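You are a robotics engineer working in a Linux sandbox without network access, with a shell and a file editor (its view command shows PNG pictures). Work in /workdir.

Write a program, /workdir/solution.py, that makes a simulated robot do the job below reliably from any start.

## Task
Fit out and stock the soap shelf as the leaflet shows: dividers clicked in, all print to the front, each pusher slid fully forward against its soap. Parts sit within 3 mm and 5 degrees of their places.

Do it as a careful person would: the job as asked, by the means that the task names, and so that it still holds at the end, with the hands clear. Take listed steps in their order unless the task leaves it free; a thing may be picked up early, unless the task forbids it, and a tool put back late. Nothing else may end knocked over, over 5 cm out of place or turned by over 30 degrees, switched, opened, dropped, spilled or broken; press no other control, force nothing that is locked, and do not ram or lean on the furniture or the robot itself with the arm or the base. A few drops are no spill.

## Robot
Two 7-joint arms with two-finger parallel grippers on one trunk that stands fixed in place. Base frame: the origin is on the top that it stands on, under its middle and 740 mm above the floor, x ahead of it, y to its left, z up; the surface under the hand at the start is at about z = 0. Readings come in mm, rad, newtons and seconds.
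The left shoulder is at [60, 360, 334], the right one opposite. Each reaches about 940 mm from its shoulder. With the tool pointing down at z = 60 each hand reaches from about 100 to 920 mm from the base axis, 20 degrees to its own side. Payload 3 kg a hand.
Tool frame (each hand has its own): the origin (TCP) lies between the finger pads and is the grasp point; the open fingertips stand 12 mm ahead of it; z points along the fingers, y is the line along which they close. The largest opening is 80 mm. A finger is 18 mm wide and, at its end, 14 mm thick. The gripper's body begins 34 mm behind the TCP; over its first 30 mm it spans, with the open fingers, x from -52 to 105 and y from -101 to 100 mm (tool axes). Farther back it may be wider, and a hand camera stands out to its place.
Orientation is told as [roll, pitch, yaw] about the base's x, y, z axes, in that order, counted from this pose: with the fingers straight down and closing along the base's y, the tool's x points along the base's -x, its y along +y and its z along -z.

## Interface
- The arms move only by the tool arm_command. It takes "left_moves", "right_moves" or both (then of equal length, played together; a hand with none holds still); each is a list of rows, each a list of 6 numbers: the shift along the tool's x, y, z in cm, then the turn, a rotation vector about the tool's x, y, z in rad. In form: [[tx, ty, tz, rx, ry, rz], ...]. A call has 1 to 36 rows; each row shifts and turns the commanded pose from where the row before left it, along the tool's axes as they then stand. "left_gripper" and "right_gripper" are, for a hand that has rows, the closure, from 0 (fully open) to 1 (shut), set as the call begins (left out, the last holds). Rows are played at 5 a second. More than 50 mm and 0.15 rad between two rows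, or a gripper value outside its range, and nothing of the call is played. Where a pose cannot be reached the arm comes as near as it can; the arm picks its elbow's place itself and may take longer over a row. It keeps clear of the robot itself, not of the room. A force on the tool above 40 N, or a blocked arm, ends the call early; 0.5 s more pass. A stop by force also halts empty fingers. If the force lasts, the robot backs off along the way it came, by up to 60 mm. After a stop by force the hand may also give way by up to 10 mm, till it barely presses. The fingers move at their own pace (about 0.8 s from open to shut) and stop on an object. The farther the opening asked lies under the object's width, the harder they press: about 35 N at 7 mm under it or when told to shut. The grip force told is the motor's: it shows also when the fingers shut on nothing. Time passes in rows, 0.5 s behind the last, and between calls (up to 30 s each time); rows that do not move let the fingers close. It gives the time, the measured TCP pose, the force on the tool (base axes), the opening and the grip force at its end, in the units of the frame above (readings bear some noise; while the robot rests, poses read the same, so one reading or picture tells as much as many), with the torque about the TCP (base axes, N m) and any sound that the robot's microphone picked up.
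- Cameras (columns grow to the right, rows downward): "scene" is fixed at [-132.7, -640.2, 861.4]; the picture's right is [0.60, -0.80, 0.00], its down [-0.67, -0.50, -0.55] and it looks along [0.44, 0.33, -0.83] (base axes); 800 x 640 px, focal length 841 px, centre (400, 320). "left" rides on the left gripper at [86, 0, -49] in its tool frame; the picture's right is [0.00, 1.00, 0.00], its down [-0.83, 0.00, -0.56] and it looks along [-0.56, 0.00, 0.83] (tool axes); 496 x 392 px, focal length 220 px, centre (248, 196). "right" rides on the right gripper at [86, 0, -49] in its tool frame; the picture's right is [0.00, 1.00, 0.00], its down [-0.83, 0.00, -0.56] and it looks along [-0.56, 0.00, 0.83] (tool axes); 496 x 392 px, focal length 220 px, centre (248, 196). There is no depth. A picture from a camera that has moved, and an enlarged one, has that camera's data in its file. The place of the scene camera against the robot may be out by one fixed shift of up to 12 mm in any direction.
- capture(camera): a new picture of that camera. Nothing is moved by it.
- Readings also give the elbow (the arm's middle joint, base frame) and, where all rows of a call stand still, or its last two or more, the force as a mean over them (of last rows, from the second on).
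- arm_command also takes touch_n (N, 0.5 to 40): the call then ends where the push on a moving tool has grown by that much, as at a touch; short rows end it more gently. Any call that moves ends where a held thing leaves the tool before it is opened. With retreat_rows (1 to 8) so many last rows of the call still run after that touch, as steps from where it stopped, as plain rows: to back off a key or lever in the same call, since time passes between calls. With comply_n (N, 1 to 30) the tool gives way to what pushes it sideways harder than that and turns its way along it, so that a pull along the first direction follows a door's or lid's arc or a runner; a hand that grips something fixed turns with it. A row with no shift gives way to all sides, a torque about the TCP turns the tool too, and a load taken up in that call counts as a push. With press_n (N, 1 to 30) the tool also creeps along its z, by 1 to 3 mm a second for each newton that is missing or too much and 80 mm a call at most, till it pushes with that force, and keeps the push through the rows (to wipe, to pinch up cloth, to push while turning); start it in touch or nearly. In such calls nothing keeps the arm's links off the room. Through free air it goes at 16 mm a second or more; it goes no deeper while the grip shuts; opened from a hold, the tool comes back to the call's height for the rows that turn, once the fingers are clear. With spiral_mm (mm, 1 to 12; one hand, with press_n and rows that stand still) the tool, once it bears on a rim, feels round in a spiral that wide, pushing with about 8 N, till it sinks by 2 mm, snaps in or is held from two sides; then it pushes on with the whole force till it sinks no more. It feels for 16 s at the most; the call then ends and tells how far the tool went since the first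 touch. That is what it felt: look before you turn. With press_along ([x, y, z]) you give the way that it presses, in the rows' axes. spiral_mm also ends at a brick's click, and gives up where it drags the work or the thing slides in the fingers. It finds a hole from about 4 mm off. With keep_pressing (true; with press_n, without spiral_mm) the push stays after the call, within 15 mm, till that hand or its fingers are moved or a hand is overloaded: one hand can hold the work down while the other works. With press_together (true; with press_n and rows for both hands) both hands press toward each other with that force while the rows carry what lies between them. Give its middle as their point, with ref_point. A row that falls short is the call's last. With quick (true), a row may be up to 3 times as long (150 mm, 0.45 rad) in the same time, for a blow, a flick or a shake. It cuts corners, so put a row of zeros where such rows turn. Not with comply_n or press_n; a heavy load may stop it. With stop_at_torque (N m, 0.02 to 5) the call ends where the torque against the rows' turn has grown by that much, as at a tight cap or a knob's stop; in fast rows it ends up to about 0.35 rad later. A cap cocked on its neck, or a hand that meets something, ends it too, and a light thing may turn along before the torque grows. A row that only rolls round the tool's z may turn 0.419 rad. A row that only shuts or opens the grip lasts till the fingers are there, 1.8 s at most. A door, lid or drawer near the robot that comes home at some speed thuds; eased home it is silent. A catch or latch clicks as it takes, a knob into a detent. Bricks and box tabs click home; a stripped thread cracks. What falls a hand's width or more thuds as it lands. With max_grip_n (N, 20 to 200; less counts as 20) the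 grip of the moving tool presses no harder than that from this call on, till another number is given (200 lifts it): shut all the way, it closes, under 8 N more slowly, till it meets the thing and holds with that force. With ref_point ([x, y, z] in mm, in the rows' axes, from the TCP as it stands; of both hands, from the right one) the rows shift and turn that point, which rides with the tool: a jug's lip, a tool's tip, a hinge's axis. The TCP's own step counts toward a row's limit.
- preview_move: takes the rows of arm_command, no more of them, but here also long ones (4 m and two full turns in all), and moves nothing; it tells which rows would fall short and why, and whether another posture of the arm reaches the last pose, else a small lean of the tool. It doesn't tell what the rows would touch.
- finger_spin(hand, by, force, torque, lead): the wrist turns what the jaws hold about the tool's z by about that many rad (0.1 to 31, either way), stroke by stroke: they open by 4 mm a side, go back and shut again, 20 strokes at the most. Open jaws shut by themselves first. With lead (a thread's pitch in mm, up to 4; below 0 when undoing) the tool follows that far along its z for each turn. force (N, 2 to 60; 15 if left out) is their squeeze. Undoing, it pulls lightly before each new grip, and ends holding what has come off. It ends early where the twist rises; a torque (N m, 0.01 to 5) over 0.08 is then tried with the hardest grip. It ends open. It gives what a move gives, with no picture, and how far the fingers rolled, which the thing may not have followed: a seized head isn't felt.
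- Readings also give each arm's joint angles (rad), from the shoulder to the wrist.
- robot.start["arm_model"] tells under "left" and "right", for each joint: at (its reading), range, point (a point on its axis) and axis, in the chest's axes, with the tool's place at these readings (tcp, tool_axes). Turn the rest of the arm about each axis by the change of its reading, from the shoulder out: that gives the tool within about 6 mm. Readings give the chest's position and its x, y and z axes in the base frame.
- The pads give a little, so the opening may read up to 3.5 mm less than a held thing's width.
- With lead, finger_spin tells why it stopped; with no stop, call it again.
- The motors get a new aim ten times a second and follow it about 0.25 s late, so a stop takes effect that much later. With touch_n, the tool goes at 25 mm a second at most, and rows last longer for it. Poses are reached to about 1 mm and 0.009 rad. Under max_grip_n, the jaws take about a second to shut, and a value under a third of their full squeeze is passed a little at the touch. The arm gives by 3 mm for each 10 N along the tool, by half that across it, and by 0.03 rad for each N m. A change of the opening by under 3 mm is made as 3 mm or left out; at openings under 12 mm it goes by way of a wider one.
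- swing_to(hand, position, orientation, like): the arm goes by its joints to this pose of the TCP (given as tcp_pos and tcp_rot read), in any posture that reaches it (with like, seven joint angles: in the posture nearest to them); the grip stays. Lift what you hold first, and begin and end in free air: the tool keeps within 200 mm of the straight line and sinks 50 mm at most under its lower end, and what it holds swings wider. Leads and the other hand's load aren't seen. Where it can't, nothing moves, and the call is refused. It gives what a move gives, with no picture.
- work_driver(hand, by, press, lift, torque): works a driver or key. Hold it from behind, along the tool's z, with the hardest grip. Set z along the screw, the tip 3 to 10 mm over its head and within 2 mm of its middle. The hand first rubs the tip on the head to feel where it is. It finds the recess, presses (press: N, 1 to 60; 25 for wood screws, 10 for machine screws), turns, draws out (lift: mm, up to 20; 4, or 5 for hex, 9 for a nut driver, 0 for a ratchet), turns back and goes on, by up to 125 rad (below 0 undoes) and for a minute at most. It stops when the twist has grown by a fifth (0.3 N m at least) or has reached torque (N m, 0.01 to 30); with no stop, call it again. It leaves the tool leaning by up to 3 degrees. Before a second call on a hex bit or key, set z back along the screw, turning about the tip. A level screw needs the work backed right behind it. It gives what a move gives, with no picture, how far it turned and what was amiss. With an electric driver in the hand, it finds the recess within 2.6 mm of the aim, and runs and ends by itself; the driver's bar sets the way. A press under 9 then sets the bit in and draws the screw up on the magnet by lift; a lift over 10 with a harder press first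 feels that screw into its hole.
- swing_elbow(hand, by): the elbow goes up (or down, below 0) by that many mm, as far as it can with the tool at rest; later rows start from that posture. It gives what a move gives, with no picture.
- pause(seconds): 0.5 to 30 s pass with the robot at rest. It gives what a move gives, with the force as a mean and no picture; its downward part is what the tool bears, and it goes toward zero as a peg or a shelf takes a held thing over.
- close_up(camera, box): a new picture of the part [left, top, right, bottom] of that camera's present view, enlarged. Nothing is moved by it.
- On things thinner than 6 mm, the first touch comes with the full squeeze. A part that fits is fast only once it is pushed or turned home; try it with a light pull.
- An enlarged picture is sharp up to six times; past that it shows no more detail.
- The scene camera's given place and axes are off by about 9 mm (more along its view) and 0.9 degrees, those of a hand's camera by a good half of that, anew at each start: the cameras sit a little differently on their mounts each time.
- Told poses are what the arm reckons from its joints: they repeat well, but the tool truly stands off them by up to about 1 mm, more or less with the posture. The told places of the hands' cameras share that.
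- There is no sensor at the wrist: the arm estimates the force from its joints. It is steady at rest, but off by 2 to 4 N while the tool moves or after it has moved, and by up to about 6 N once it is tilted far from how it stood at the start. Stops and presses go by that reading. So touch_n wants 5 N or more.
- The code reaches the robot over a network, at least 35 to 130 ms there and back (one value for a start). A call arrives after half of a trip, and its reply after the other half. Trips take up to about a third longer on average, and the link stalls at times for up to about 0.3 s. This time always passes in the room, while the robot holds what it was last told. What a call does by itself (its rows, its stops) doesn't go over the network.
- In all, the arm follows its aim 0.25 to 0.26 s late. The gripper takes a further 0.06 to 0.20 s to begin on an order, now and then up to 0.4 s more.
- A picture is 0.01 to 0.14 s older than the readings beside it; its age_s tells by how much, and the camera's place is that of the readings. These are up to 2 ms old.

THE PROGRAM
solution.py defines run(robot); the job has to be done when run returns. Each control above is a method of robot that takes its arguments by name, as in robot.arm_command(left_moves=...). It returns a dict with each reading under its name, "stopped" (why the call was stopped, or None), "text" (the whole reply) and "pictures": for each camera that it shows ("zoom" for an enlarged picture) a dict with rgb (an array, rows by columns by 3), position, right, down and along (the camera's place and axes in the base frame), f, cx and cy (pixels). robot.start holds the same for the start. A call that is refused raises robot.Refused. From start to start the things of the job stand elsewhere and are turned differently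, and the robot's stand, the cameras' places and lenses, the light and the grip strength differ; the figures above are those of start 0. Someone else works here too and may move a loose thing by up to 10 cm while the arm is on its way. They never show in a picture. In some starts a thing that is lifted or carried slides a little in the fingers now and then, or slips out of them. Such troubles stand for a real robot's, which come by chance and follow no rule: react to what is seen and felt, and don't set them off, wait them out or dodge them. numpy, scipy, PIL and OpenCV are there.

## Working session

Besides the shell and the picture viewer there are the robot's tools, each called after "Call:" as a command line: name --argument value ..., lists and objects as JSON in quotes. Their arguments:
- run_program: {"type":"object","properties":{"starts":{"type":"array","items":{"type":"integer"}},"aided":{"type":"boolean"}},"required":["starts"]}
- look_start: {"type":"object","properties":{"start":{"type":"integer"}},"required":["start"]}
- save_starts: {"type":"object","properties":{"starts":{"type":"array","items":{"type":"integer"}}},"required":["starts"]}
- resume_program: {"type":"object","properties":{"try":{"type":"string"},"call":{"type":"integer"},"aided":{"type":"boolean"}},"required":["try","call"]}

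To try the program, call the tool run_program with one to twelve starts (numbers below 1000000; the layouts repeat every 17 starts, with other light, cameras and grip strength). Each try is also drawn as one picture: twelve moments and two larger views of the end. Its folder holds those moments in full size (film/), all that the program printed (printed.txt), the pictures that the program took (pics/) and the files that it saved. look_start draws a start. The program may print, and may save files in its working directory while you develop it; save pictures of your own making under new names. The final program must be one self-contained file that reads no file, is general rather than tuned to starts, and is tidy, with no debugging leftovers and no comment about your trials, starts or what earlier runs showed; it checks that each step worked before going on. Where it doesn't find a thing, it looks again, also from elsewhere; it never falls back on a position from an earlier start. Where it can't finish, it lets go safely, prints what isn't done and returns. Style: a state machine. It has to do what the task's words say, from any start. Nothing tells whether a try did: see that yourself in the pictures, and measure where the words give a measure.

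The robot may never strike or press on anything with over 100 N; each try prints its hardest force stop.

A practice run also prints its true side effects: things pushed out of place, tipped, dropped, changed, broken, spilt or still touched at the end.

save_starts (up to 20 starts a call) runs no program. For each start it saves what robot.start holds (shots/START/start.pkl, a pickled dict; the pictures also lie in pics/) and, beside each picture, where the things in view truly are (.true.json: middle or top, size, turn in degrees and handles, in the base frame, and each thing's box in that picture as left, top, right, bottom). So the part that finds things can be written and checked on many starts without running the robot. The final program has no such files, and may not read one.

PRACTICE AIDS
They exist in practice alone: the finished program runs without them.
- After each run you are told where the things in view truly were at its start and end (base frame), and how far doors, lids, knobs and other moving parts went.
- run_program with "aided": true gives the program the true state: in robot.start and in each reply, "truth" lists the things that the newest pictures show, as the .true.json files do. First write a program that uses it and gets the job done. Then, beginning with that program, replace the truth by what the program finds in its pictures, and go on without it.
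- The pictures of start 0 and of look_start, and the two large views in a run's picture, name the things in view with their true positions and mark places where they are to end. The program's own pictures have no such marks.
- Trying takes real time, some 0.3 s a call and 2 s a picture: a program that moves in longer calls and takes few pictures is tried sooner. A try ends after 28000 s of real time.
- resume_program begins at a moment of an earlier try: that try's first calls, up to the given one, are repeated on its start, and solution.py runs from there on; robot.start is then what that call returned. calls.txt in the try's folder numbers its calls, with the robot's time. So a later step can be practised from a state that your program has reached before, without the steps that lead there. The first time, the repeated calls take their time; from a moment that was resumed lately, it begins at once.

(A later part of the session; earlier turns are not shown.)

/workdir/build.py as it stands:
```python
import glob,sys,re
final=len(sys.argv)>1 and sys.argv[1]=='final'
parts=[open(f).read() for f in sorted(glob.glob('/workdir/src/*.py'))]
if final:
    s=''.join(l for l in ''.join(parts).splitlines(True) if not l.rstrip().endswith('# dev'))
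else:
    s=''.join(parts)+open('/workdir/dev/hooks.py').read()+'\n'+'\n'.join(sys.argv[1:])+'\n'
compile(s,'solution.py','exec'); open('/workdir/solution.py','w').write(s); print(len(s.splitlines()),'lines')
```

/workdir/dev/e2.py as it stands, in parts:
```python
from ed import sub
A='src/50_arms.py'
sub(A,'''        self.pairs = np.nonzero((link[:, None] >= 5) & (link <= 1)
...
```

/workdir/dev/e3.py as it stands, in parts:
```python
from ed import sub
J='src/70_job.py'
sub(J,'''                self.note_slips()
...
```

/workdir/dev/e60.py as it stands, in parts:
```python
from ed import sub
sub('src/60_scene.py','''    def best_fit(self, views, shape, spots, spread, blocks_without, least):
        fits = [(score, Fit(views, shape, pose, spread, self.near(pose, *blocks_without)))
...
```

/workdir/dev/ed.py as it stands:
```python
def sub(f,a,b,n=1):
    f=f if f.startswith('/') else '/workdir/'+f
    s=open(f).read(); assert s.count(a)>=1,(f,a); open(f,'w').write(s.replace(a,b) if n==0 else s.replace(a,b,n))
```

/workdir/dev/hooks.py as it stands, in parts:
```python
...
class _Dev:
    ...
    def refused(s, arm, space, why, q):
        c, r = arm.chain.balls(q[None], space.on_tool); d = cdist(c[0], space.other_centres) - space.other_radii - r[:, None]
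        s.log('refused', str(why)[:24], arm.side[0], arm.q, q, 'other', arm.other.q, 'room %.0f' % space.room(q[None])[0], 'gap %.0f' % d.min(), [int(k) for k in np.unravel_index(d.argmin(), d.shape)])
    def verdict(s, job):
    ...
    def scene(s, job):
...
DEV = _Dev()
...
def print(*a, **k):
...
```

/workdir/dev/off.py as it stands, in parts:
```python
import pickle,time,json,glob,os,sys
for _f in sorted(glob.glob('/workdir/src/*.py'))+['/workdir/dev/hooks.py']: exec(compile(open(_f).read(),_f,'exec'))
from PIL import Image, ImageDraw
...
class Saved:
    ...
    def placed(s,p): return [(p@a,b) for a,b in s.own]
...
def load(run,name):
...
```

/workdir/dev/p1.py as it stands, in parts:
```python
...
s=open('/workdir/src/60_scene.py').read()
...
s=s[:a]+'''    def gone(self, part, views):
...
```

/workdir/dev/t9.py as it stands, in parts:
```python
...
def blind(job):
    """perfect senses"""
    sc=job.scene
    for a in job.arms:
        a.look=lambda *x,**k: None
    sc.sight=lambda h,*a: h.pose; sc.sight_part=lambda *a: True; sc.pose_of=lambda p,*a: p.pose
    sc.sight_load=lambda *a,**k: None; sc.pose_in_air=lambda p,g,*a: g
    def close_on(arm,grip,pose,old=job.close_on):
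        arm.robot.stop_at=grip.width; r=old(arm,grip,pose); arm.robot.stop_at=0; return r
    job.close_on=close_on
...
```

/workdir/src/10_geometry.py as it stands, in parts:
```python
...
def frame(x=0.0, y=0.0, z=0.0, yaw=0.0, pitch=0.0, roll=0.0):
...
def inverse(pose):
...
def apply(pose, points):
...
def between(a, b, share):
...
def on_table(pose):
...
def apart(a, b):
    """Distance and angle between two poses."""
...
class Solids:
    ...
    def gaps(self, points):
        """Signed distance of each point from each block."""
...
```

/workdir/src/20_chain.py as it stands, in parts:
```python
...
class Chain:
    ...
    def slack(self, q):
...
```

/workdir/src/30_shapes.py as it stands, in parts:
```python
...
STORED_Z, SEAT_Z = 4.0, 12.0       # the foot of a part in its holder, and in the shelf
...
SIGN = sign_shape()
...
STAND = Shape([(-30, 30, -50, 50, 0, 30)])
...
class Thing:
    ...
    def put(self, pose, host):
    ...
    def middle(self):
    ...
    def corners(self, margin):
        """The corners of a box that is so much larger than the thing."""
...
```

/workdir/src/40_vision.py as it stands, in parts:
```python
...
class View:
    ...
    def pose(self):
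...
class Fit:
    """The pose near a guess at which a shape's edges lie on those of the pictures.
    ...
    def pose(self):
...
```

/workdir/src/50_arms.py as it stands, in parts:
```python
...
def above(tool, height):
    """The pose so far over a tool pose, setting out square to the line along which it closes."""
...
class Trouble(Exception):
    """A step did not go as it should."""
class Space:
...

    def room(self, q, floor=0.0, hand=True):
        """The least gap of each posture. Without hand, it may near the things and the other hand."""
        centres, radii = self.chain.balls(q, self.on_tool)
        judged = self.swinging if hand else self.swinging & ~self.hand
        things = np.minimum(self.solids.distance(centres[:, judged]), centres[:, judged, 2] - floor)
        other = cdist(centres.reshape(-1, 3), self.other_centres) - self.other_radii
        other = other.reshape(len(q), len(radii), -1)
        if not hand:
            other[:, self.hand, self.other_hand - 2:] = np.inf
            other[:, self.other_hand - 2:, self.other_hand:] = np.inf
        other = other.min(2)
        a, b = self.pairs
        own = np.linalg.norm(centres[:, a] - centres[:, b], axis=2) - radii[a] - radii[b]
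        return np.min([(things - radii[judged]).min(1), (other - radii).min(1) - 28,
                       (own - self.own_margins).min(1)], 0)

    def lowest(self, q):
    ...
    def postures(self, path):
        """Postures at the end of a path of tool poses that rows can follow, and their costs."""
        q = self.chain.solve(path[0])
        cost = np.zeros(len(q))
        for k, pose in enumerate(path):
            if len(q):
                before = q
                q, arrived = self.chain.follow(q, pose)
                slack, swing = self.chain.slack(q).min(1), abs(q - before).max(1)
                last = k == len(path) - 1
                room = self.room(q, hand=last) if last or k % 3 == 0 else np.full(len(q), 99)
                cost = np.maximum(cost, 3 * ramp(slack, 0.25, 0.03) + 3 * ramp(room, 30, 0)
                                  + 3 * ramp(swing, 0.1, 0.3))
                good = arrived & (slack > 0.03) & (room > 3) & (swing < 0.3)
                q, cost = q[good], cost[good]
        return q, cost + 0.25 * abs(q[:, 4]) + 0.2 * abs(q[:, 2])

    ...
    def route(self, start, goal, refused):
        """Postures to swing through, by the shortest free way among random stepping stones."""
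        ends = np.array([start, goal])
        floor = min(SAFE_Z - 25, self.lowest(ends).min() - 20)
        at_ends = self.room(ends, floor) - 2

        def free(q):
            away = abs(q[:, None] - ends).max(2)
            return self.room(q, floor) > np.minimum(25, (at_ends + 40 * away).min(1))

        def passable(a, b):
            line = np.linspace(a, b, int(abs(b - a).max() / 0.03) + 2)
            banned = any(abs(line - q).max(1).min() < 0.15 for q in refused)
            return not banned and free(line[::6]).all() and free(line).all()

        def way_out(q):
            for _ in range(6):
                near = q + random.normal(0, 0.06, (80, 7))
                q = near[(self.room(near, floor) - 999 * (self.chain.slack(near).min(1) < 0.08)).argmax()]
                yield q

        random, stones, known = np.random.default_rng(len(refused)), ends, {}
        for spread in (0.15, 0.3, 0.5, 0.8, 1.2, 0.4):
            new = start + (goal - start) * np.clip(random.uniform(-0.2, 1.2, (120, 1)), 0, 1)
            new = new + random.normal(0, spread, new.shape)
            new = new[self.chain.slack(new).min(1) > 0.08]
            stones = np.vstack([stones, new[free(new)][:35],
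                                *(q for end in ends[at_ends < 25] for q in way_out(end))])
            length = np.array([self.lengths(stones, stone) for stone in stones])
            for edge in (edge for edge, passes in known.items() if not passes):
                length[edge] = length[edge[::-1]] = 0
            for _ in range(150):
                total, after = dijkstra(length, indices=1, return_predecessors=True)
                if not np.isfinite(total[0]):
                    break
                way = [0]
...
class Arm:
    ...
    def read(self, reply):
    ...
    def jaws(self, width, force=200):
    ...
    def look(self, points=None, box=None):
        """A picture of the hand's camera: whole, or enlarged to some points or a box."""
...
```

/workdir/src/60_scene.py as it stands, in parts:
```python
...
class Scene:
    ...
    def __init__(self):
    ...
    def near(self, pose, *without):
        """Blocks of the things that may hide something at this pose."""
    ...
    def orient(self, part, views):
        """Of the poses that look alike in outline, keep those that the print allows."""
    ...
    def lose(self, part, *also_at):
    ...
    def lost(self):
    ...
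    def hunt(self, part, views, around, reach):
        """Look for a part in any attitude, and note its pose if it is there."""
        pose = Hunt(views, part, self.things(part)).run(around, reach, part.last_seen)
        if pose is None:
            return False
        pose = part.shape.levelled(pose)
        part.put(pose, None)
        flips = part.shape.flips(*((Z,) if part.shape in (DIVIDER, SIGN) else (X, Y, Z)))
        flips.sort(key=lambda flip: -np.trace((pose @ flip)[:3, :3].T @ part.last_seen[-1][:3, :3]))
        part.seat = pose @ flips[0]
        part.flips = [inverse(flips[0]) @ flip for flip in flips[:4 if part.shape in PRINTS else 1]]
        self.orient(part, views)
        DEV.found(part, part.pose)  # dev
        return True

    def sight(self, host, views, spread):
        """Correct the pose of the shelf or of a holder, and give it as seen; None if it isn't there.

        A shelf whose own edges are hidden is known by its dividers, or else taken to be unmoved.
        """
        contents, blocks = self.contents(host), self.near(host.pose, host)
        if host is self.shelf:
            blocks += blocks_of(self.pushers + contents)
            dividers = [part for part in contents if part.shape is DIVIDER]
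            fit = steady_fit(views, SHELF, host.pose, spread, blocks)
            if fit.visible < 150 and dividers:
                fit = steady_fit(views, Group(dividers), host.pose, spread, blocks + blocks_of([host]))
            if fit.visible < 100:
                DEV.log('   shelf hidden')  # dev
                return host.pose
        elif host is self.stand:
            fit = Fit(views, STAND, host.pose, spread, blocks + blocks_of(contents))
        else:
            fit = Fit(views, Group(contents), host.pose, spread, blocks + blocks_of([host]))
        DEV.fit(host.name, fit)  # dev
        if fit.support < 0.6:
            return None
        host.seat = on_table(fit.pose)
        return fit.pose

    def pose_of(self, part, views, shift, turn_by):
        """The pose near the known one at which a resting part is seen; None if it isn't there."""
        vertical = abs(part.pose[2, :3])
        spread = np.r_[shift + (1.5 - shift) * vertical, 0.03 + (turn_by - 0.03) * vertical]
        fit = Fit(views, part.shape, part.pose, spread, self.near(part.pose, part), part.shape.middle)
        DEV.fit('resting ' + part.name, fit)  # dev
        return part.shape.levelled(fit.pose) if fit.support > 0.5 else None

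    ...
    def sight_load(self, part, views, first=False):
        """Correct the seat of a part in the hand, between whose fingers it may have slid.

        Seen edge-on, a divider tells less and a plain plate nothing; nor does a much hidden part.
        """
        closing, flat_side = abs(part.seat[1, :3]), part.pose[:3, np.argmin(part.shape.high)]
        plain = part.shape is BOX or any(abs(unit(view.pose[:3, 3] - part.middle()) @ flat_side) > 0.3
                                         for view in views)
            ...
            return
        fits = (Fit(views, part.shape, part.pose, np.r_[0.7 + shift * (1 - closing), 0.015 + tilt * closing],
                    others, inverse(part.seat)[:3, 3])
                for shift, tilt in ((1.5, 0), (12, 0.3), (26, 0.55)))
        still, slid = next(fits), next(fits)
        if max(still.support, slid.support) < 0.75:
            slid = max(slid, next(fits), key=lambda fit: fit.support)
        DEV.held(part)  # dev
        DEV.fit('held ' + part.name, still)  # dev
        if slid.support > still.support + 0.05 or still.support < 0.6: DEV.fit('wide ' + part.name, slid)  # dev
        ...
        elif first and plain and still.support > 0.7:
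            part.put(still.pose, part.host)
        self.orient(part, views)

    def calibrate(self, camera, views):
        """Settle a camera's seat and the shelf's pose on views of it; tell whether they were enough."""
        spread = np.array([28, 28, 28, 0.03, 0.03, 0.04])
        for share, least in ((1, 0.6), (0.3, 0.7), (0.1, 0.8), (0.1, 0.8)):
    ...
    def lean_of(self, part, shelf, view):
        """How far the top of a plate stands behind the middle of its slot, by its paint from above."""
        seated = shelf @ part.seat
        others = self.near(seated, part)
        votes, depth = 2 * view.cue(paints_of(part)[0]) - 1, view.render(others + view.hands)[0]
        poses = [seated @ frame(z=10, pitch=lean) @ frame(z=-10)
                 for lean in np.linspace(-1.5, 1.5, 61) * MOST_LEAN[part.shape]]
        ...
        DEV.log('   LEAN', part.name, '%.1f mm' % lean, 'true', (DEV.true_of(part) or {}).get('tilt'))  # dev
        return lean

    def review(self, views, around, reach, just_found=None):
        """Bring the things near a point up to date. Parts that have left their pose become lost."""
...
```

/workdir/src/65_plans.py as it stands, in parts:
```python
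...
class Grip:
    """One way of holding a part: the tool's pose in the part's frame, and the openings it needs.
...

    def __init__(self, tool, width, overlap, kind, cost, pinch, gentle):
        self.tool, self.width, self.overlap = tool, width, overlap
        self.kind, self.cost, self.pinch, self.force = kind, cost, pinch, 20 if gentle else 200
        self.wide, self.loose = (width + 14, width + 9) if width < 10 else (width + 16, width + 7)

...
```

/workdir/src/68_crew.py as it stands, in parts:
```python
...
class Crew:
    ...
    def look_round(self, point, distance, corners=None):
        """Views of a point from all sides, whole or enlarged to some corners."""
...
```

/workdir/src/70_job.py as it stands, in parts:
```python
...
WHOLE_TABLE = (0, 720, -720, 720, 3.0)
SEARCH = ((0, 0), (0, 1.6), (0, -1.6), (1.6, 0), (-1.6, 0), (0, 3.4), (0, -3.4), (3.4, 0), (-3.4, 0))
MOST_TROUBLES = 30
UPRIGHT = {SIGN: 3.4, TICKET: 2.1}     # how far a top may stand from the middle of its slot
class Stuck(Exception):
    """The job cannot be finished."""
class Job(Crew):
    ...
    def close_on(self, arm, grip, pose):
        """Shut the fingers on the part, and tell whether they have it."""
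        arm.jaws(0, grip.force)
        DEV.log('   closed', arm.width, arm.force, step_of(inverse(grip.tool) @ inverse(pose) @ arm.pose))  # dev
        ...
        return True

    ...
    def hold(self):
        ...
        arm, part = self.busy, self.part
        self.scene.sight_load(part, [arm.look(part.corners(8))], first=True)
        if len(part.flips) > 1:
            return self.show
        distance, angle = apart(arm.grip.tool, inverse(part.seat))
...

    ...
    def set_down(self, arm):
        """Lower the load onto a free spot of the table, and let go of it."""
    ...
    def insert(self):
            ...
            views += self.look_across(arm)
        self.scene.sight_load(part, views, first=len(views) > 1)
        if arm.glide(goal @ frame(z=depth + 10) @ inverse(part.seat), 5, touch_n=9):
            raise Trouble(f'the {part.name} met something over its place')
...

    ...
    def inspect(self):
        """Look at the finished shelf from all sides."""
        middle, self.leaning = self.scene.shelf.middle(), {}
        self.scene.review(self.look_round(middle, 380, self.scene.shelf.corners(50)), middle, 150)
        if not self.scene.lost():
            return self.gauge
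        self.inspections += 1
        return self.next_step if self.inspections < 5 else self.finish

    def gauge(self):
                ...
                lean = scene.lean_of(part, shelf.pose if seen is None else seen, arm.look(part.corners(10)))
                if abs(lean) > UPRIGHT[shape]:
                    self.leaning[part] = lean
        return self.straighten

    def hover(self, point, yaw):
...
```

```bash
cd /workdir/dev; python3 - <<'E'
from ed import sub
sub('src/50_arms.py','''    def room(self, q, floor=0.0, hand=True):
        """The least gap of each posture. Without hand, it may near the things and the other hand."""
''','''    def gaps(self, q, floor=0.0, hand=True):
        """The gaps that each posture leaves. Without hand, it may near the things and the other hand."""
''')
sub('src/50_arms.py','''        other = other.min(2)
''','')
sub('src/50_arms.py','''        return np.min([(things - radii[judged]).min(1), (other - radii).min(1) - 28,
                       (own - self.own_margins).min(1)], 0)
''','''        return np.hstack([things - radii[judged], other.min(2) - radii - 28, own - self.own_margins])
''')
sub('src/50_arms.py','room = self.room(q, hand=last) if last','room = self.gaps(q, hand=last).min(1) if last')
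sub('src/50_arms.py','''        at_ends = self.room(ends, floor) - 2

        def free(q):
            away = abs(q[:, None] - ends).max(2)
            return self.room(q, floor) > np.minimum(25, (at_ends + 40 * away).min(1))
''','''        at_ends = self.gaps(ends, floor) - 2

        def free(q):
            wanted = np.minimum(at_ends, 15) + 40 * abs(q[:, None] - ends).max(2, keepdims=True)
            return (self.gaps(q, floor) > np.minimum(25, wanted.min(1))).all(1)
''')
sub('src/50_arms.py','q = near[(self.room(near, floor) - 999 * (self.chain.slack(near).min(1) < 0.08)).argmax()]',
 'q = near[(self.gaps(near, floor).min(1) - 999 * (self.chain.slack(near).min(1) < 0.08)).argmax()]')
sub('src/50_arms.py','ends[at_ends < 25]','ends[at_ends.min(1) < 25]')
sub('dev/hooks.py',"space.room(q[None])[0]","space.gaps(q[None]).min()")
sub('src/60_scene.py','''        """Correct the seat of a part in the hand, between whose fingers it may have slid.

        Seen edge-on, a divider tells less and a plain plate nothing; nor does a much hidden part.
        """''','''        """Correct the seat of a part that may have slid between the fingers; False if it is in doubt.

        Seen edge-on, a divider tells less and a plain plate nothing; nor does a much hidden part.
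        """''')
sub('src/60_scene.py','''            return
        fits = (Fit(views, part.shape, part.pose, np.r_[0.7 + shift * (1 - closing), 0.015 + tilt * closing],
                    others, inverse(part.seat)[:3, 3])
                for shift, tilt in ((1.5, 0), (12, 0.3), (26, 0.55)))
        still, slid = next(fits), next(fits)
        if max(still.support, slid.support) < 0.75:
            slid = max(slid, next(fits), key=lambda fit: fit.support)
''','''            return True

        def fit(shift, tilt, swung=0.0):
            return Fit(views, part.shape, part.host.pose @ frame(pitch=swung) @ part.seat,
                       np.r_[0.7 + shift * (1 - closing), 0.015 + tilt * closing],
                       others, inverse(part.seat)[:3, 3])

        still, slid = fit(1.5, 0), fit(12, 0.3)
        if max(still.support, slid.support) < 0.75:
            swings = np.linspace(-2.2, 2.2, 12) if part.host.grip.edgewise else ()
            slid = max([slid, fit(26, 0.55)] + [fit(14, 0.3, swung) for swung in swings],
                       key=lambda fit: fit.support)
''')
sub('src/60_scene.py','''            part.put(still.pose, part.host)
        self.orient(part, views)
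''','''            part.put(still.pose, part.host)
        elif plain and still.support < 0.5:
            return False
        self.orient(part, views)
        return True
''')
sub('src/65_plans.py','''    def __init__(self, tool, width, overlap, kind, cost, pinch, gentle):
        self.tool, self.width, self.overlap = tool, width, overlap
        self.kind, self.cost, self.pinch, self.force = kind, cost, pinch, 20 if gentle else 200
''','''    def __init__(self, tool, width, overlap, kind, cost, pinch, edgewise):
        self.tool, self.width, self.overlap = tool, width, overlap
        self.kind, self.cost, self.pinch, self.edgewise = kind, cost, pinch, edgewise
''')
sub('src/70_job.py','arm.jaws(0, grip.force)','arm.jaws(0, 20 if grip.edgewise else 200)')
sub('src/70_job.py','''        self.scene.sight_load(part, [arm.look(part.corners(8))], first=True)
        if len(part.flips) > 1:
''','''        if not self.scene.sight_load(part, [arm.look(part.corners(8))], first=True) and self.setbacks > 1:
            self.set_down(arm)
            raise Trouble(f'the {part.name} is not to be made out in the hand')
        if len(part.flips) > 1:
''')
sub('src/70_job.py','''        self.scene.sight_load(part, views, first=len(views) > 1)
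''','''        planned = part.pose
        if not self.scene.sight_load(part, views, first=len(views) > 1) and self.setbacks < 3:
            raise Trouble(f'the {part.name} does not sit in the hand as it did')
        if apart(planned, part.pose)[1] > 0.2:
            return self.hold
''')
sub('src/60_scene.py','''        """How far the top of a plate stands behind the middle of its slot, by its paint from above."""
''','''        """How far the top of a plate stands behind the middle of its slot, by its paint from above.

        None if that is more than the slot allows.
        """
''')
sub('src/60_scene.py','''        return lean
''','''        return None if pose is poses[0] or pose is poses[-1] else lean
''')
sub('src/70_job.py','''                if abs(lean) > UPRIGHT[shape]:
                    self.leaning[part] = lean
        return self.straighten
''','''                if lean is None and self.inspections < 5:
                    self.inspections += 1
                    scene.lose(part)
                elif lean is None or abs(lean) > UPRIGHT[shape]:
                    self.leaning[part] = lean or 0.0
        return self.next_step if scene.lost() else self.straighten
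''')
E
grep -n "force" ../src/*.py | grep -v "ft_force\|self.force\|arm.force" | head; sed -n '/^def frame/,/^def /p' ../src/10_geometry.py; sed -n '/^class Thing/,$p' ../src/30_shapes.py | head -60
```

```text
../src/50_arms.py:250:    def jaws(self, width, force=200):
../src/50_arms.py:252:        self.command([STILL] * 7, max_grip_n=force, **{self.side + '_gripper': closure})
../src/70_job.py:384:            for force in (27, 36):
../src/70_job.py:386:                    sink(height() + force / 2, 1.5, touch_n=force)
def frame(x=0.0, y=0.0, z=0.0, yaw=0.0, pitch=0.0, roll=0.0):
    pose = np.eye(4)
    pose[:3, :3] = turn(Z, yaw) @ turn(Y, pitch) @ turn(X, roll)
    pose[:3, 3] = x, y, z
    return pose


def nudge(step):
class Thing:
    """Something with a shape. It sits on the table, or in a host: a holder, the shelf or a hand."""

    def __init__(self, name, shape, seat, host=None, flavour=None):
        self.name, self.shape, self.flavour = name, shape, flavour
        self.seat, self.host = seat, host
        self.flips = shape.flips()     # the turns by which its pose may still be mistaken
        self.last_seen = []            # where it was before it went missing

    @property
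    def pose(self):
        return self.seat if self.host is None else self.host.pose @ self.seat

    def held(self):
        return self.host is not None and not isinstance(self.host, Thing)

    def stands(self):
        """Whether its place is known and it is not in a hand."""
        return self.seat is not None and not self.held() and (self.host is None or self.host.stands())

    def put(self, pose, host):
        self.seat, self.host = pose if host is None else inverse(host.pose) @ pose, host

    def middle(self):
        return apply(self.pose, self.shape.middle)

    def corners(self, margin):
        """The corners of a box that is so much larger than the thing."""
        corners = self.shape.corners
        return apply(self.pose, corners + margin * np.sign(corners - self.shape.middle))


def unseen(x0, x1, y0, y1, height):
    """A part of the table that the arms keep out of, up to some height."""
    return Thing('unseen', Shape([(x0, x1, y0, y1, 0, height)], spacing=500), frame())


def blocks_of(things):
    return sum((thing.shape.placed(thing.pose) for thing in things), [])


def table_under(things, inset=0):
    """The table as a block, less a margin. The shelf stands halfway along it."""
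    middle = next(thing.pose[1, 3] for thing in things if thing.shape is SHELF)
    return frame(y=middle), (inset - 60, WALL_X - inset, inset - 640, 640 - inset, -50, 0)


def gap(shape, poses, posed_shapes):
    """The least gap between a shape, at any of these poses, and other shapes."""
    solids = Solids(sum((other.placed(pose) for other, pose in posed_shapes), []))
    edges = np.concatenate([apply(pose, other.hull) for other, pose in posed_shapes])
    own, least = Solids(shape.placed(np.eye(4))), np.inf
    for pose in poses:
        local = apply(inverse(pose), edges)
        local = local[((local > shape.low - 15) & (local < shape.high + 15)).all(1)]
        least = min(least, solids.distance(apply(pose, shape.hull)).min(),
                    own.distance(local).min(initial=np.inf))
    return least
```

```bash
cd /workdir/dev; python3 - <<'E'
from ed import sub
sub('src/60_scene.py','''            swings = np.linspace(-2.2, 2.2, 12) if part.host.grip.edgewise else ()
''','''            swings = np.linspace(-2.2, 2.2, 12) if part.host.grip.edgewise and still.support < 0.55 else ()
''')
sub('src/70_job.py','''                if lean is None and self.inspections < 5:
                    self.inspections += 1
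                    scene.lose(part)
                elif lean is None or abs(lean) > UPRIGHT[shape]:
                    self.leaning[part] = lean or 0.0
''','''                if lean is None:
                    scene.lose(part)
                elif abs(lean) > UPRIGHT[shape]:
                    self.leaning[part] = lean
''')
sub('src/70_job.py','''        middle, self.leaning = self.scene.shelf.middle(), {}
        self.scene.review(self.look_round(middle, 380, self.scene.shelf.corners(50)), middle, 150)
        if not self.scene.lost():
            return self.gauge
        self.inspections += 1
        return self.next_step if self.inspections < 5 else self.finish
''','''        self.inspections += 1
        if self.inspections > 6:
            raise Stuck('the shelf does not pass the last look')
        middle, self.leaning = self.scene.shelf.middle(), {}
        self.scene.review(self.look_round(middle, 380, self.scene.shelf.corners(50)), middle, 150)
        return self.next_step if self.scene.lost() else self.gauge
''')
sub('dev/t9.py','sc.sight_load=lambda *a,**k: None','sc.sight_load=lambda *a,**k: True')
E
export OMP_NUM_THREADS=1 OPENBLAS_NUM_THREADS=1
(timeout 570 python3 t9.py 4 0 9 13 > /tmp/t9a.txt 2>&1 & timeout 570 python3 t9.py 6 12 5 1 > /tmp/t9b.txt 2>&1; wait); cut -c1-230 /tmp/t9a.txt /tmp/t9b.txt
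```

```text
4 164s hops 206 
    front stop: ['r Z/x o10 l36 a0 2.0', 'r Z/x o10 l36 a0 3.3'] 6s
    rose ticket: ['r Z/Y o13 l-10 a0 3.4', 'r Z/Y o13 l-10 a0 3.0'] 24s
    ocean ticket: ['r Z/y o9 l-26 a0 3.3', 'l x/Z o13 l0 a0 0.0', 'r X/y o13 l0 a9 0.0', 'l Z/y o4 l0 a6 13.8 s5 low31', 'l Z/y o4 l0 a6 12.5 s5 low61'] 34s
    lemon ticket: ['r Z/y o5 l0 a0 3.6', 'r Z/y o5 l0 a0 11.5 s6 low31'] 16s
0 61s hops 137 
    rose soap: ['r Z/x o17 l-12 a0 4.2 low50', 'r Z/x o17 l-12 a0 0.8'] 3s
    rose ticket: ['r Z/Y o13 l-5 a6 3.7', 'r Z/Y o13 l-5 a6 2.8'] 21s
    ocean ticket: ['r Z/y o9 l10 a0 2.7', 'r Z/y o9 l10 a0 5.4 low61'] 10s
    lemon ticket: ['r Z/y o5 l17 a0 1.4', 'r Z/y o5 l17 a0 4.7 s6'] 9s
9 107s hops 196 
    lemon soap: ['r Z/Y o24 l-24 a0 0.2', 'l z/X o24 l0 a0 0.0', 'r Z/x o17 l0 a0 0.8', 'r Z/x o17 l0 a0 0.8'] 8s
    rose ticket: ['r Z/y o9 l5 a0 7.8 low62', 'r Z/y o9 l5 a0 1.0 s3'] 16s
    ocean ticket: ['l Z/y o9 l-26 a0 0.7', 'r z/Y o13 l0 a0 0.0', 'l Z/Y o13 l-10 a0 2.7', 'l Z/Y o13 l-10 a0 2.7'] 26s
    lemon ticket: ['l Z/y o5 l10 a0 0.2', 'l Z/y o5 l10 a0 5.1 s6'] 11s
13 66s hops 150 
    rose soap: ['r Z/y o24 l-24 a0 2.4 low50', 'l z/X o24 l0 a0 0.0', 'r Z/x o17 l0 a0 0.8', 'r Z/x o17 l0 a0 0.8'] 8s
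    rose ticket: ['l Z/y o5 l5 a0 2.8', 'l Z/y o5 l5 a0 3.0'] 20s
    ocean ticket: ['r Z/y o13 l10 a0 9.9 low32', 'r Z/y o13 l10 a0 1.0 s2'] 10s
6 181s hops 211 
    front stop: ['r Z/x o21 l12 a-11 3.0', 'r Z/x o21 l12 a-11 7.0 low65'] 7s
    ocean soap: ['l Z/y o17 l12 a0 2.1', 'r z/X o24 l0 a0 0.0', 'l Z/X o17 l0 a0 0.8', 'l Z/X o17 l0 a0 0.8'] 14s
    rose ticket: ['r Z/Y o13 l-10 a0 4.2 low62', 'r Z/Y o13 l-10 a0 3.0'] 25s
    ocean ticket: ['r Z/x o9 l-26 a0 0.5', 'l Y/Z o13 l0 a0 0.0', 'r y/x o13 l0 a8 0.0', 'l Z/y o4 l0 a6 13.8 s5 low31', 'l Z/y o4 l0 a6 12.6 s5 low61'] 34s
    lemon ticket: ['r Z/Y o5 l-5 a0 3.2', 'r Z/Y o5 l-5 a0 10.2 s6 low31'] 15s
12 76s hops 141 
    rose ticket: ['r Z/Y o13 l-10 a0 3.4', 'r Z/Y o13 l-10 a0 2.7'] 18s
    ocean ticket: ['r Z/Y o13 l-10 a0 5.1 low62', 'r Z/Y o13 l-10 a0 5.5 low61'] 10s
    lemon ticket: ['r Z/y o5 l0 a0 2.4', 'r Z/y o5 l0 a0 5.8 s6'] 13s
5 72s hops 119 
    ocean ticket: ['l Z/Y o13 l-5 a6 0.5', 'l Z/Y o13 l-5 a6 2.7'] 20s
    rose ticket: ['l Z/Y o13 l-10 a0 0.8', 'l Z/Y o13 l-10 a0 5.5 low61'] 12s
    lemon ticket: ['l Z/Y o5 l-10 a0 0.1', 'l Z/Y o5 l-10 a0 5.1 s6'] 13s
1 44s hops 131 
    rose soap: ['r Z/x o17 l12 a0 2.1 low50', 'r Z/x o17 l12 a0 0.8'] 3s
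    ocean ticket: ['r Z/Y o13 l-5 a6 7.8 low32', 'r Z/Y o13 l-5 a6 3.4'] 10s
```

```bash
cd /workdir; cat dev/res.sh; dev/res.sh 052_start310 0734_insert
```

```text
#!/bin/bash
# res.sh RUN STATE [nth from end] : prints snapshot and call number
d=/workdir/runs/$1; n=${3:-1}
line=$(grep -n "^== $2 " $d/log.txt | tail -$n | head -1); ln=${line%%:*}; c=$(echo "$line" | sed 's/.*call \([0-9]*\).*/\1/')
r=$(head -$ln $d/log.txt | grep -c '^refused')
printf "%s/s%04d_%s.pkl call %d\n" $d $c $2 $((c-r))
/workdir/runs/052_start310/s0476_0.pkl call 0dev/res.sh: line 6: printf: 0734_insert: invalid octal number
```

```bash
cd /workdir; d=runs/052_start310; ln=$(grep -an "^== insert  call 734" $d/log.txt | cut -d: -f1); head -$ln $d/log.txt | grep -ac '^refused'; python3 build.py "DEV.opts=dict(resume='/workdir/runs/052_start310/s0734_insert.pkl')"; cat >> dev/hooks.py <<'E'
def _old_grip(s, name):
    if name == 'edgewise': return s.__dict__['force'] == 20
    raise AttributeError(name)
Grip.__getattr__ = _old_grip
E
python3 build.py "DEV.opts=dict(resume='/workdir/runs/052_start310/s0734_insert.pkl')"
```

```text
0
2880 lines
2884 lines
```

Call:
resume_program --try "052_start310" --call 734 --aided true

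```text
start 310: the program ran to its end; ended at 1586 s after 265 calls; force stops 0; side effects: none; picture: runs/053_start310/film.png
truly, at the start (base frame, mm): front stop middle [273.0, -568.0, 27.0], turned -94.0 degrees; rose soap ticket middle [193.0, -563.0, 21.0], turned -94.0 degrees; rose soap box middle [448.0, -151.0, 44.0], turned 131.0 degrees; front stop middle [313.0, -571.0, 27.0], turned -94.0 degrees; lemon soap ticket middle [233.0, -566.0, 21.0], turned -94.0 degrees; lemon soap box middle [174.0, 104.0, 44.0], turned -87.0 degrees; lemon soap box middle [282.0, 248.0, 44.0], turned 13.0 degrees; front stop middle [353.0, -574.0, 27.0], turned -94.0 degrees; ocean soap ticket middle [153.0, -560.0, 21.0], turned -94.0 degrees; ocean soap box middle [197.0, 178.0, 44.0], turned -162.0 degrees; ocean soap box middle [410.0, 244.0, 44.0], turned 101.0 degrees; offer sign middle [423.0, 81.0, 82.0], turned -97.0 degrees; divider middle [343.0, -366.0, 30.0], turned -99.0 degrees; divider middle [338.0, -401.0, 30.0], turned -99.0 degrees; divider middle [332.0, -437.0, 30.0], turned -99.0 degrees; divider middle [327.0, -472.0, 30.0], turned -99.0 degrees
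truly, at the end (base frame, mm): front stop middle [223.0, -199.0, 35.0], turned -90.0 degrees; rose soap ticket middle [183.0, -135.0, 29.0], turned -90.0 degrees; rose soap box middle [276.0, -134.0, 60.0], turned -90.0 degrees; rose soap box middle [244.0, -134.0, 60.0], turned -90.0 degrees; front stop middle [222.0, -266.0, 35.0], turned -90.0 degrees; lemon soap ticket middle [185.0, -201.0, 29.0], turned -90.0 degrees; lemon soap box middle [244.0, -200.0, 60.0], turned -90.0 degrees; lemon soap box middle [276.0, -199.0, 60.0], turned -90.0 degrees; front stop middle [223.0, -135.0, 35.0], turned -90.0 degrees; ocean soap ticket middle [184.0, -266.0, 29.0], turned -90.0 degrees; ocean soap box middle [277.0, -265.0, 60.0], turned -90.0 degrees; ocean soap box middle [245.0, -264.0, 60.0], turned -90.0 degrees; offer sign middle [383.0, -200.0, 90.0], turned -90.0 degrees; divider middle [300.0, -101.0, 38.0], turned -90.0 degrees; divider middle [300.0, -299.0, 38.0], turned -90.0 degrees; divider middle [300.0, -233.0, 38.0], turned -90.0 degrees
The shelf is fitted out and stocked.
```

```bash
cd /workdir; grep -a "^==\|SLID\|TRUE\|onward\|TROUBLE\|VERDICT\|wide\|LEAN" runs/053_start310/log.txt | cut -c1-170 | head -24; grep -a "VERDICT\|LEAN" runs/053_start310/log.txt | tail -5;  grep -a -B8 -A3 "TROUBLE the sign did not go in" runs/052_start302/log.txt | cut -c1-170 | head -3; grep -a "touched sign\|TRUE sign" runs/052_start302/log.txt | cut -c1-120; grep -a "VERDICT" runs/052_start303/log.txt
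```

```text
== insert  call 734 t=0 real=0
   TRUE ocean ticket d [15.7  0.4 12.4] tilt 80 believed 0.2 OFF
   fit 123 wide ocean ticket sup 0.72 n 231 d [6.9  0.01 1.99] [ 0.1 33.6 23.7]
TROUBLE the ocean ticket does not sit in the hand as it did
== recover  call 736 t=0 real=2
== hold  call 759 t=1207 real=24
   TRUE ocean ticket d [15.   0.5 12.6] tilt 78 believed 1.5 OFF
   fit 136 wide ocean ticket sup 0.85 n 237 d [-1.73 -0.01 14.4 ] [ 6.  19.4 -7.3]
   SLID
  onward [('right', 'z/y o9 l0 a0', 0, 0), ('left', 'Z/y o4 l0 a6', 5, 31)]
== hand_over  call 760 t=1207 real=30
== hold  call 781 t=1250 real=55
   TRUE ocean ticket d [-0.4  0.2  3. ] tilt 127 believed 126.1 OFF
  onward [('left', 'Z/y o4 l0 a6', 5, 31)]
== hand_over  call 782 t=1250 real=58
== hold  call 805 t=1292 real=84
   TRUE ocean ticket d [-0.3 -0.  -1.7] tilt 68 believed 67.1 
   fit 143 wide ocean ticket sup 0.96 n 237 d [-0.68 -0.08 -0.49] [ 0.3 -2.1 -3.8]
== carry  call 806 t=1292 real=85
== insert  call 815 t=1307 real=92
   TRUE ocean ticket d [ 0.1  0.6 -1.7] tilt 1 believed 0.1 
== release  call 824 t=1315 real=97
== next_step  call 828 t=1320 real=99
== choose  call 828 t=1320 real=99
   LEAN sign 1.0 mm true 0
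   LEAN ocean ticket -0.3 mm true 0
   LEAN rose ticket -1.7 mm true 3
   LEAN lemon ticket 0.3 mm true 0
VERDICT ['divider ?', 'front stop [-1.2 -0.3  0. ] tilt 5 yaw -0']
    glide l [434.8  48.5 177.7] err [ 0.4  0.  -0.3] [-5.  1.  3.] F [ 4. -1.  2.] w 3.2 {'touch_n': 10} 
    glide l [434.8  48.5 175.7] err [ 0.  -0.1  0.2] [ 5.  3. -6.] F [ 3. -2.  2.] w 3.2 {'touch_n': 10} 
    glide l [434.8  48.5 174.2] err [-0.1  0.  -0.2] [-3. -4.  2.] F [ 2. -2.  2.] w 3.2 {'touch_n': 10} 
   TRUE sign d [-0.2 -0.2 -0.7] tilt 0 believed 0.3 
   touched sign (0, 0) [ 0.19 -0.53 15.5 ] 15.0
   touched sign (0, 1.6) [-0.05  1.43 15.5 ] 15.0
   touched sign (0, -1.6) [ 0.32 -1.83 15.5 ] 15.0
   touched sign (1.6, 0) [ 2.49 -1.29 15.4 ] 15.0
   touched sign (-1.6, 0) [-1.94 -0.09 15.4 ] 15.0
   touched sign (0, 3.4) [ 1.09  3.96 15.5 ] 15.0
   touched sign (0, -3.4) [ 1.67 -3.76 15.5 ] 15.0
   touched sign (3.4, 0) [ 4.   -1.15 15.3 ] 15.0
   touched sign (-3.4, 0) [-2.5  -0.35 15.19] 15.0
   TRUE sign d [ 0.9 -0.4 -1.8] tilt 1 believed 0.2 
   touched sign (0, 0) [ 0.59  0.24 16.36] 15.0
   touched sign (0, 1.6) [ 0.37  1.43 16.06] 15.0
   touched sign (0, -1.6) [ 0.71 -1.56 15.86] 15.0
   touched sign (1.6, 0) [ 2.82 -0.26 16.06] 15.0
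   touched sign (-1.6, 0) [-1.54  0.08  2.26] 15.0
VERDICT ['divider [ 2.8 -1.5  0. ] tilt 0 yaw -1', 'divider ?', 'front stop [ 2.7 -0.5  0. ] tilt 0 yaw -1', 'first rose soap [ 2.4 -0.8  0. ] tilt 0 yaw -1', 'second rose soap [ 2.4 -1.2  0. ] tilt 0 yaw -1', 'rose ticket [ 2.5 -0.   0.5] tilt 0 yaw -1']
```

```bash
cd /workdir; awk '/plan sign/{f=1} f' runs/052_start302/log.txt | grep -av "swing\|paint\|review" | awk '/== insert/{f=1} f' | grep -a "fit\|complied\|==\|shelf\|{'touch_n': 9}" | head -34 | cut -c1-150; echo;  grep -a "fit.* shelf\|^calibrated\|shelf hidden" runs/052_start303/log.txt | tail -12 | cut -c1-150
```

```text
== insert  call 761 t=1140 real=932
   fit 130 shelf sup 0.75 n 228 d [ 2.43  1.09 -0.79] [ -0.4   0.4 -12.3]
   fit 131 held sign sup 0.78 n 599 d [-0.8   0.61  1.53] [ 2.7 10.3 -8.9]
    glide l [436.7  47.9 181.2] err [ 0.2  0.5 -0.5] [-4. -2.  2.] F [ 3. -1.  2.] w 3.2 {'touch_n': 9} 
   fit 132 shelf sup 0.70 n 408 d [1.46 0.68 0.68] [ 0.3  0.3 -0.3]
   complied [ 0.7  -0.61 15.5 ]
   complied [ 0.74  1.49 15.5 ]
   complied [-0.18 -1.35 15.5 ]
   complied [ 2.51 -0.86 15.3 ]
   complied [-1.4  -0.37 15.5 ]
   complied [ 1.7   3.57 15.2 ]
   complied [ 1.61 -4.01 15.3 ]
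   complied [ 4.59 -0.75 15.3 ]
   complied [-2.1  -0.54 15.19]
== recover  call 836 t=1230 real=986
   fit 133 shelf sup 0.83 n 1434 d [-4.88 -0.59 -0.67] [ 0.   0.  24.3]
== hold  call 861 t=1270 real=1017
== carry  call 862 t=1270 real=1019
== insert  call 869 t=1283 real=1028
   fit 143 shelf sup 0.82 n 223 d [0.99 0.97 0.11] [ -0.    0.3 -12.6]
   fit 144 held sign sup 0.89 n 583 d [ 0.43 -0.61  1.17] [ 0.7  6.2 -1.5]
    glide l [433.9  50.6 181. ] err [-0.6 -0.5 -0.4] [ 1.  6. -4.] F [2. 2. 2.] w 3.2 {'touch_n': 9} 
   fit 145 shelf sup 0.93 n 396 d [ 0.06 -0.51  1.02] [ 0.5 -0.6 -1.6]
   complied [ 1.49  0.05 16.16]
   complied [-0.36  0.93 16.06]
   complied [-0.26 -1.39 16.16]
   complied [ 2.6   0.46 16.16]
== release  call 915 t=1341 real=1079
== next_step  call 919 t=1347 real=1083
== inspect  call 919 t=1347 real=1083
   fit 147 shelf sup 0.88 n 1726 d [-0.25 -0.82 -0.88] [ 0.  -0.   3.3]
== gauge  call 937 t=1371 real=1101
   fit 161 shelf sup 0.92 n 245 d [-0.6   0.54  0.04] [-0.2  0.1 -0.6]
   fit 162 lean sign sup 0.98 n 448 d [0.   0.1  0.06] [-0.1  2.5  2.4]

   fit 133 shelf sup 0.91 n 585 d [ 0.44  0.03 -0.18] [-0.9 -0.9  0.3]
   fit 139 shelf sup 0.99 n 285 d [-0.77  0.12 -0.38] [-0.5 -0.3 -0.6]
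   shelf hidden
   fit 146 shelf sup 0.99 n 331 d [ 0.07  0.   -0.54] [-0.3 -0.1 -0.2]
   shelf hidden
   fit 152 shelf sup 0.85 n 161 d [ 0.81 -0.41  0.38] [ 0.4  0.7 -0.2]
   fit 155 shelf sup 0.90 n 250 d [ 0.21 -0.15  0.32] [ 0.8  0.9 -0.7]
   fit 157 shelf sup 0.81 n 1721 d [0.24 2.11 1.59] [0.  0.  7.5]
   fit 171 shelf sup 0.78 n 239 d [-0.57 -0.53 -0.02] [ 0.1 -0.1 -7.4]
   fit 173 shelf sup 0.91 n 483 d [-0.53 -1.08 -1.06] [ 0.6 -0.8 -0.1]
   fit 177 shelf sup 0.85 n 237 d [-1.48 -0.53 -0.29] [ 0.2 -0.2  4.4]
   fit 179 shelf sup 0.92 n 482 d [ 0.39  0.75 -0.96] [ 0.3 -0.6  1.2]
```

```bash
cd /workdir/dev; cat > t108.py <<'E'
import glob,re,os,collections,sys
C=collections.defaultdict(collections.Counter)
for d in sorted(sum((glob.glob('/workdir/runs/%s*'%p) for p in sys.argv[1:]),[])):
    if not os.path.exists(d+'/log.txt'): continue
    log=open(d+'/log.txt',errors='ignore').read()
    for m in re.finditer(r'== insert .*?(?=\n== )',log,re.S):
        t=re.findall(r'touched ([a-z ]+) \(([^)]*)\)',m.group(0))
        if t: C[t[0][0].split()[-1]]['%d%s'%(len(t),'c' if len(re.findall('complied',m.group(0)))==len(t) else '')]+=1
for k in C: print(k,sorted(C[k].items()))
E
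python3 t108.py 048 049 051 052
cat > t109.py <<'E'
from off import *
DEV.quiet=True
import re
CEN=[(350,-150),(350,-50),(350,-150),(350,-150),(300,-200),(350,150),(300,-200),(350,-150),(350,-50),(350,150),(350,50),(350,-50),(350,-150),(350,50),(350,50),(350,0),(350,150)]
R=collections.defaultdict(list)
for d in sorted(glob.glob('/workdir/runs/05[12]*')):
    log=open(d+'/log.txt',errors='ignore').read()
    sc=dict(pickle.load(open(d+'/scene.pkl','rb'))); A=sc['shelf']; c=CEN[int(d.split('start')[-1])%17]
    R['anchor-true'].append(np.r_[A[:2,3]-c,0])
    for m in re.finditer(r'== insert .*?(?=\n== )',log,re.S):
        t=re.findall(r'touched ([a-z ]+) \(([^)]*)\)',m.group(0)); fs=re.findall(r'fit (\d+) shelf',m.group(0))
        if not t or not fs: continue
        kind=t[0][0].split()[-1]; f=pickle.load(open(glob.glob(d+'/f%s_*'%fs[-1])[0],'rb'))
        p={'sign':(83,0,20),'stop':(-77,0,20),'ticket':(-116,0,20),'soap':(-30,0,20),'divider':(0,0,20)}[kind]
        e=apply(f['pose'],p)-apply(A,p); R[kind].append(np.r_[e[:2],len(t)])
for k,v in R.items():
    v=np.array(v); print(k,len(v),'mean',v[:,:2].mean(0),'sd',v[:,:2].std(0),'max',abs(v[:,:2]).max(0),'misses',[tuple(float(a) for a in x.round(1)) for x in v[v[:,2]>1]])
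E
OMP_NUM_THREADS=1 python3 t109.py
```

```text
divider [('1', 129), ('1c', 26), ('5c', 1), ('9c', 1)]
stop [('1', 69), ('1c', 29), ('2', 6), ('2c', 1), ('3', 9), ('3c', 1), ('6c', 1)]
soap [('1', 229)]
ticket [('1', 95), ('1c', 15), ('2c', 2), ('3c', 2), ('5', 2)]
sign [('1', 22), ('1c', 5), ('2', 2), ('3c', 1), ('5', 2), ('5c', 1), ('8', 2), ('9c', 3)]
anchor-true 24 mean [-0.06  0.21] sd [0.44 0.52] max [0.93 1.25] misses []
divider 96 mean [ 0.22 -0.11] sd [0.82 0.72] max [2.34 2.48] misses []
stop 69 mean [-0.25  0.13] sd [0.62 0.88] max [1.9  3.09] misses [(0.9, -0.3, 2.0), (-0.1, 0.3, 6.0), (-0.4, -0.3, 3.0), (-0.5, 0.2, 3.0), (-1.2, 3.0, 3.0), (-0.9, 3.1, 3.0), (0.2, 0.2, 3.0), (-1.0, 1.0, 3.0), (0.1, 0.0, 3.0), (0.4, -1.2, 2.0), (0.4, -0.3, 2.0), (-0.5, 0.7, 3.0)]
soap 138 mean [-0.17  0.1 ] sd [0.55 0.68] max [1.84 1.85] misses []
ticket 67 mean [-0.3   0.22] sd [0.74 0.67] max [2.56 1.7 ] misses [(-0.4, 1.1, 3.0), (0.0, 1.3, 3.0)]
sign 24 mean [ 0.06 -0.14] sd [1.14 0.73] max [4.34 1.38] misses [(0.1, -0.4, 9.0), (-0.8, -1.4, 2.0), (1.5, -0.3, 9.0), (4.3, -1.3, 9.0), (0.5, -0.5, 5.0), (0.4, 0.1, 2.0), (-0.6, -0.3, 5.0), (0.3, -0.0, 3.0)]
```

```bash
cd /workdir/dev; python3 - <<'E'
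from ed import sub
sub('src/70_job.py','''SEARCH = ((0, 0), (0, 1.6), (0, -1.6), (1.6, 0), (-1.6, 0), (0, 3.4), (0, -3.4), (3.4, 0), (-3.4, 0))
''','''SEARCH = ((0, 0), (0, 1.6), (0, -1.6), (1.1, 0), (-1.1, 0), (2.2, 0), (-2.2, 0),
          (0, 3.4), (0, -3.4), (3.4, 0), (-3.4, 0))
''')
sub('src/60_scene.py','''        host.seat = on_table(fit.pose)
        return fit.pose
''','''        seen = on_table(fit.pose)
        shift = abs(apply(seen, host.shape.corners) - host.corners(0)).max()
        host.seat = between(host.seat, seen, 0.3) if host is self.shelf and shift < 6 else seen
        return fit.pose
''')
E
cd ..; python3 build.py; sed -n '/^def between/,/^def /p' src/10_geometry.py; grep -a -B3 -A3 "TROUBLE the fingers did not close on the front stop" runs/052_start301/log.txt | cut -c1-200;  grep -a -B2 "TROUBLE the sign is not where" runs/052_start308/log.txt | cut -c1-200
```

```text
2887 lines
def between(a, b, share):
    pose = a @ nudge(np.r_[0, 0, 0, step_of(inverse(a) @ b)[3:] * share])
    pose[:3, 3] += (b[:3, 3] - a[:3, 3]) * share
    return pose


def raised(pose, dz):
    glide r [ 363.9 -576.6   77.6] err [ 0.1 -0.1 -0.2] [-2.  1. -0.] F [ 1. -0.  2.] w 17.0  
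    glide r [ 359.1 -575.5   58.8] err [0.5 0.7 0.5] [-2.  1. -0.] F [2. 1. 2.] w 17.0 {'touch_n': 7} 
   closed 5.7 [1.4 1.2 3.2] [ 0.19  0.15 -1.14 -0.    0.   -0.  ]
TROUBLE the fingers did not close on the front stop
PRINT the fingers did not close on the front stop; trying again
== recover  call 272 t=412 real=351
    glide r [ 359.8 -575.3   58.8] err [0. 0. 0.] [0. 0. 0.] F [2. 1. 1.] w 16.7 {'touch_n': 7} 
    swing r [ 378. -502.  336.] [-1.18 -0.7   0.6   2.57  0.51  1.35 -0.77] dq 0.05  
   fit 127 stand sup 0.27 n 214 d [ 0.48 -6.89 -0.01] [ 0.   0.  21.3]
TROUBLE the sign is not where it was
--
    glide l [418.2 101.1 185. ] err [-0.9  0.7  0.3] [ 1. -1. -4.] F [1. 1. 1.] w 17.0  
   fit 132 resting sign sup 0.47 n 434 d [ 0.3  -0.06 -0.  ] [ -0.6 -23.8 -20.2]
TROUBLE the sign is not where it was
```

```bash
cd /workdir/dev; export OMP_NUM_THREADS=1 OPENBLAS_NUM_THREADS=1
cat > t104.py <<'E'
from off import *
DEV.quiet=True
out=[]
for d in sorted(glob.glob('/workdir/runs/04[89]*')+glob.glob('/workdir/runs/05*')):
    for p in glob.glob(d+'/f*_resting_sign.pkl'):
        f=load(d,os.path.basename(p)[:5])
        if abs(f['guess'][2,3]-STORED_Z)>1 or f['guess'][2,2]<.999: continue
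        st=f['guess']@frame(z=-STORED_Z)
        blocks=[b for b in f['blocks'] if np.linalg.norm(b[0][:2,3]-st[:2,3])>3]+SIGN.placed(f['guess'])
        b=Fit(f['views'],STAND,st,(3,3,1,0,0,.04),blocks)
        a=Fit(f['views'],SIGN,f['guess'],f['spread'],f['blocks'],f['pivot'])
        e=(apply(a.pose,(0,0,154))-apply(b.pose,(0,0,154+STORED_Z)))@st[:3,:3]
        out.append('%.2f>%.2f(%.1f,%.1f)'%(a.support,b.support,*e[:2]))
print(*sorted(out))
E
python3 t104.py
```

```text
0.39>0.93(0.7,-0.2) 0.47>0.91(-1.4,0.5) 0.49>0.93(-1.3,0.2) 0.67>0.92(1.9,0.7) 0.70>0.86(1.9,-1.7) 0.76>0.92(1.8,-0.2) 0.79>0.92(-1.0,0.5) 0.80>0.92(2.2,-1.4) 0.83>0.90(-2.5,0.2) 0.84>0.88(-1.0,0.5) 0.85>0.86(1.7,-0.4) 0.85>0.89(-2.8,-0.6) 0.85>0.93(2.0,0.4) 0.85>0.97(2.2,-0.0) 0.94>0.95(1.8,-2.5) 0.95>0.88(1.8,1.0) 0.95>0.89(1.5,0.6) 0.95>0.91(2.3,0.7) 0.95>0.92(1.7,-0.5) 0.95>0.94(1.7,-0.3) 0.95>0.95(-2.7,-0.0) 0.96>0.87(2.0,-1.6) 0.96>0.93(1.7,0.2) 0.96>0.94(1.7,0.4) 0.96>0.96(1.9,-1.7) 0.96>0.96(2.2,-1.5) 0.97>0.91(1.6,-0.3) 0.97>0.91(2.0,0.6) 0.97>0.93(-2.2,0.3) 0.97>0.94(1.9,0.0) 0.97>0.96(2.2,0.6) 0.97>0.98(-3.1,0.8) 0.98>0.84(1.5,-0.1) 0.98>0.88(2.3,0.2) 0.98>0.92(1.9,-0.0) 0.98>0.94(1.9,0.6) 0.98>0.96(1.8,0.1) 0.99>0.88(2.0,-0.5) 0.99>0.89(1.9,-0.5) 1.00>0.85(2.0,-1.2) 1.00>0.87(2.2,0.3)
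```

```bash
cd /workdir/dev; python3 - <<'E'
from ed import sub
sub('src/60_scene.py','''        vertical = abs(part.pose[2, :3])
''','''        if part.host is self.stand:    # edge-on from above, the sign is better known by its stand
            return None if self.sight(self.stand, views, (shift, shift, 1, 0, 0, turn_by)) is None else part.pose
        vertical = abs(part.pose[2, :3])
''')
E
cd ..; python3 build.py
```

```text
2889 lines
```

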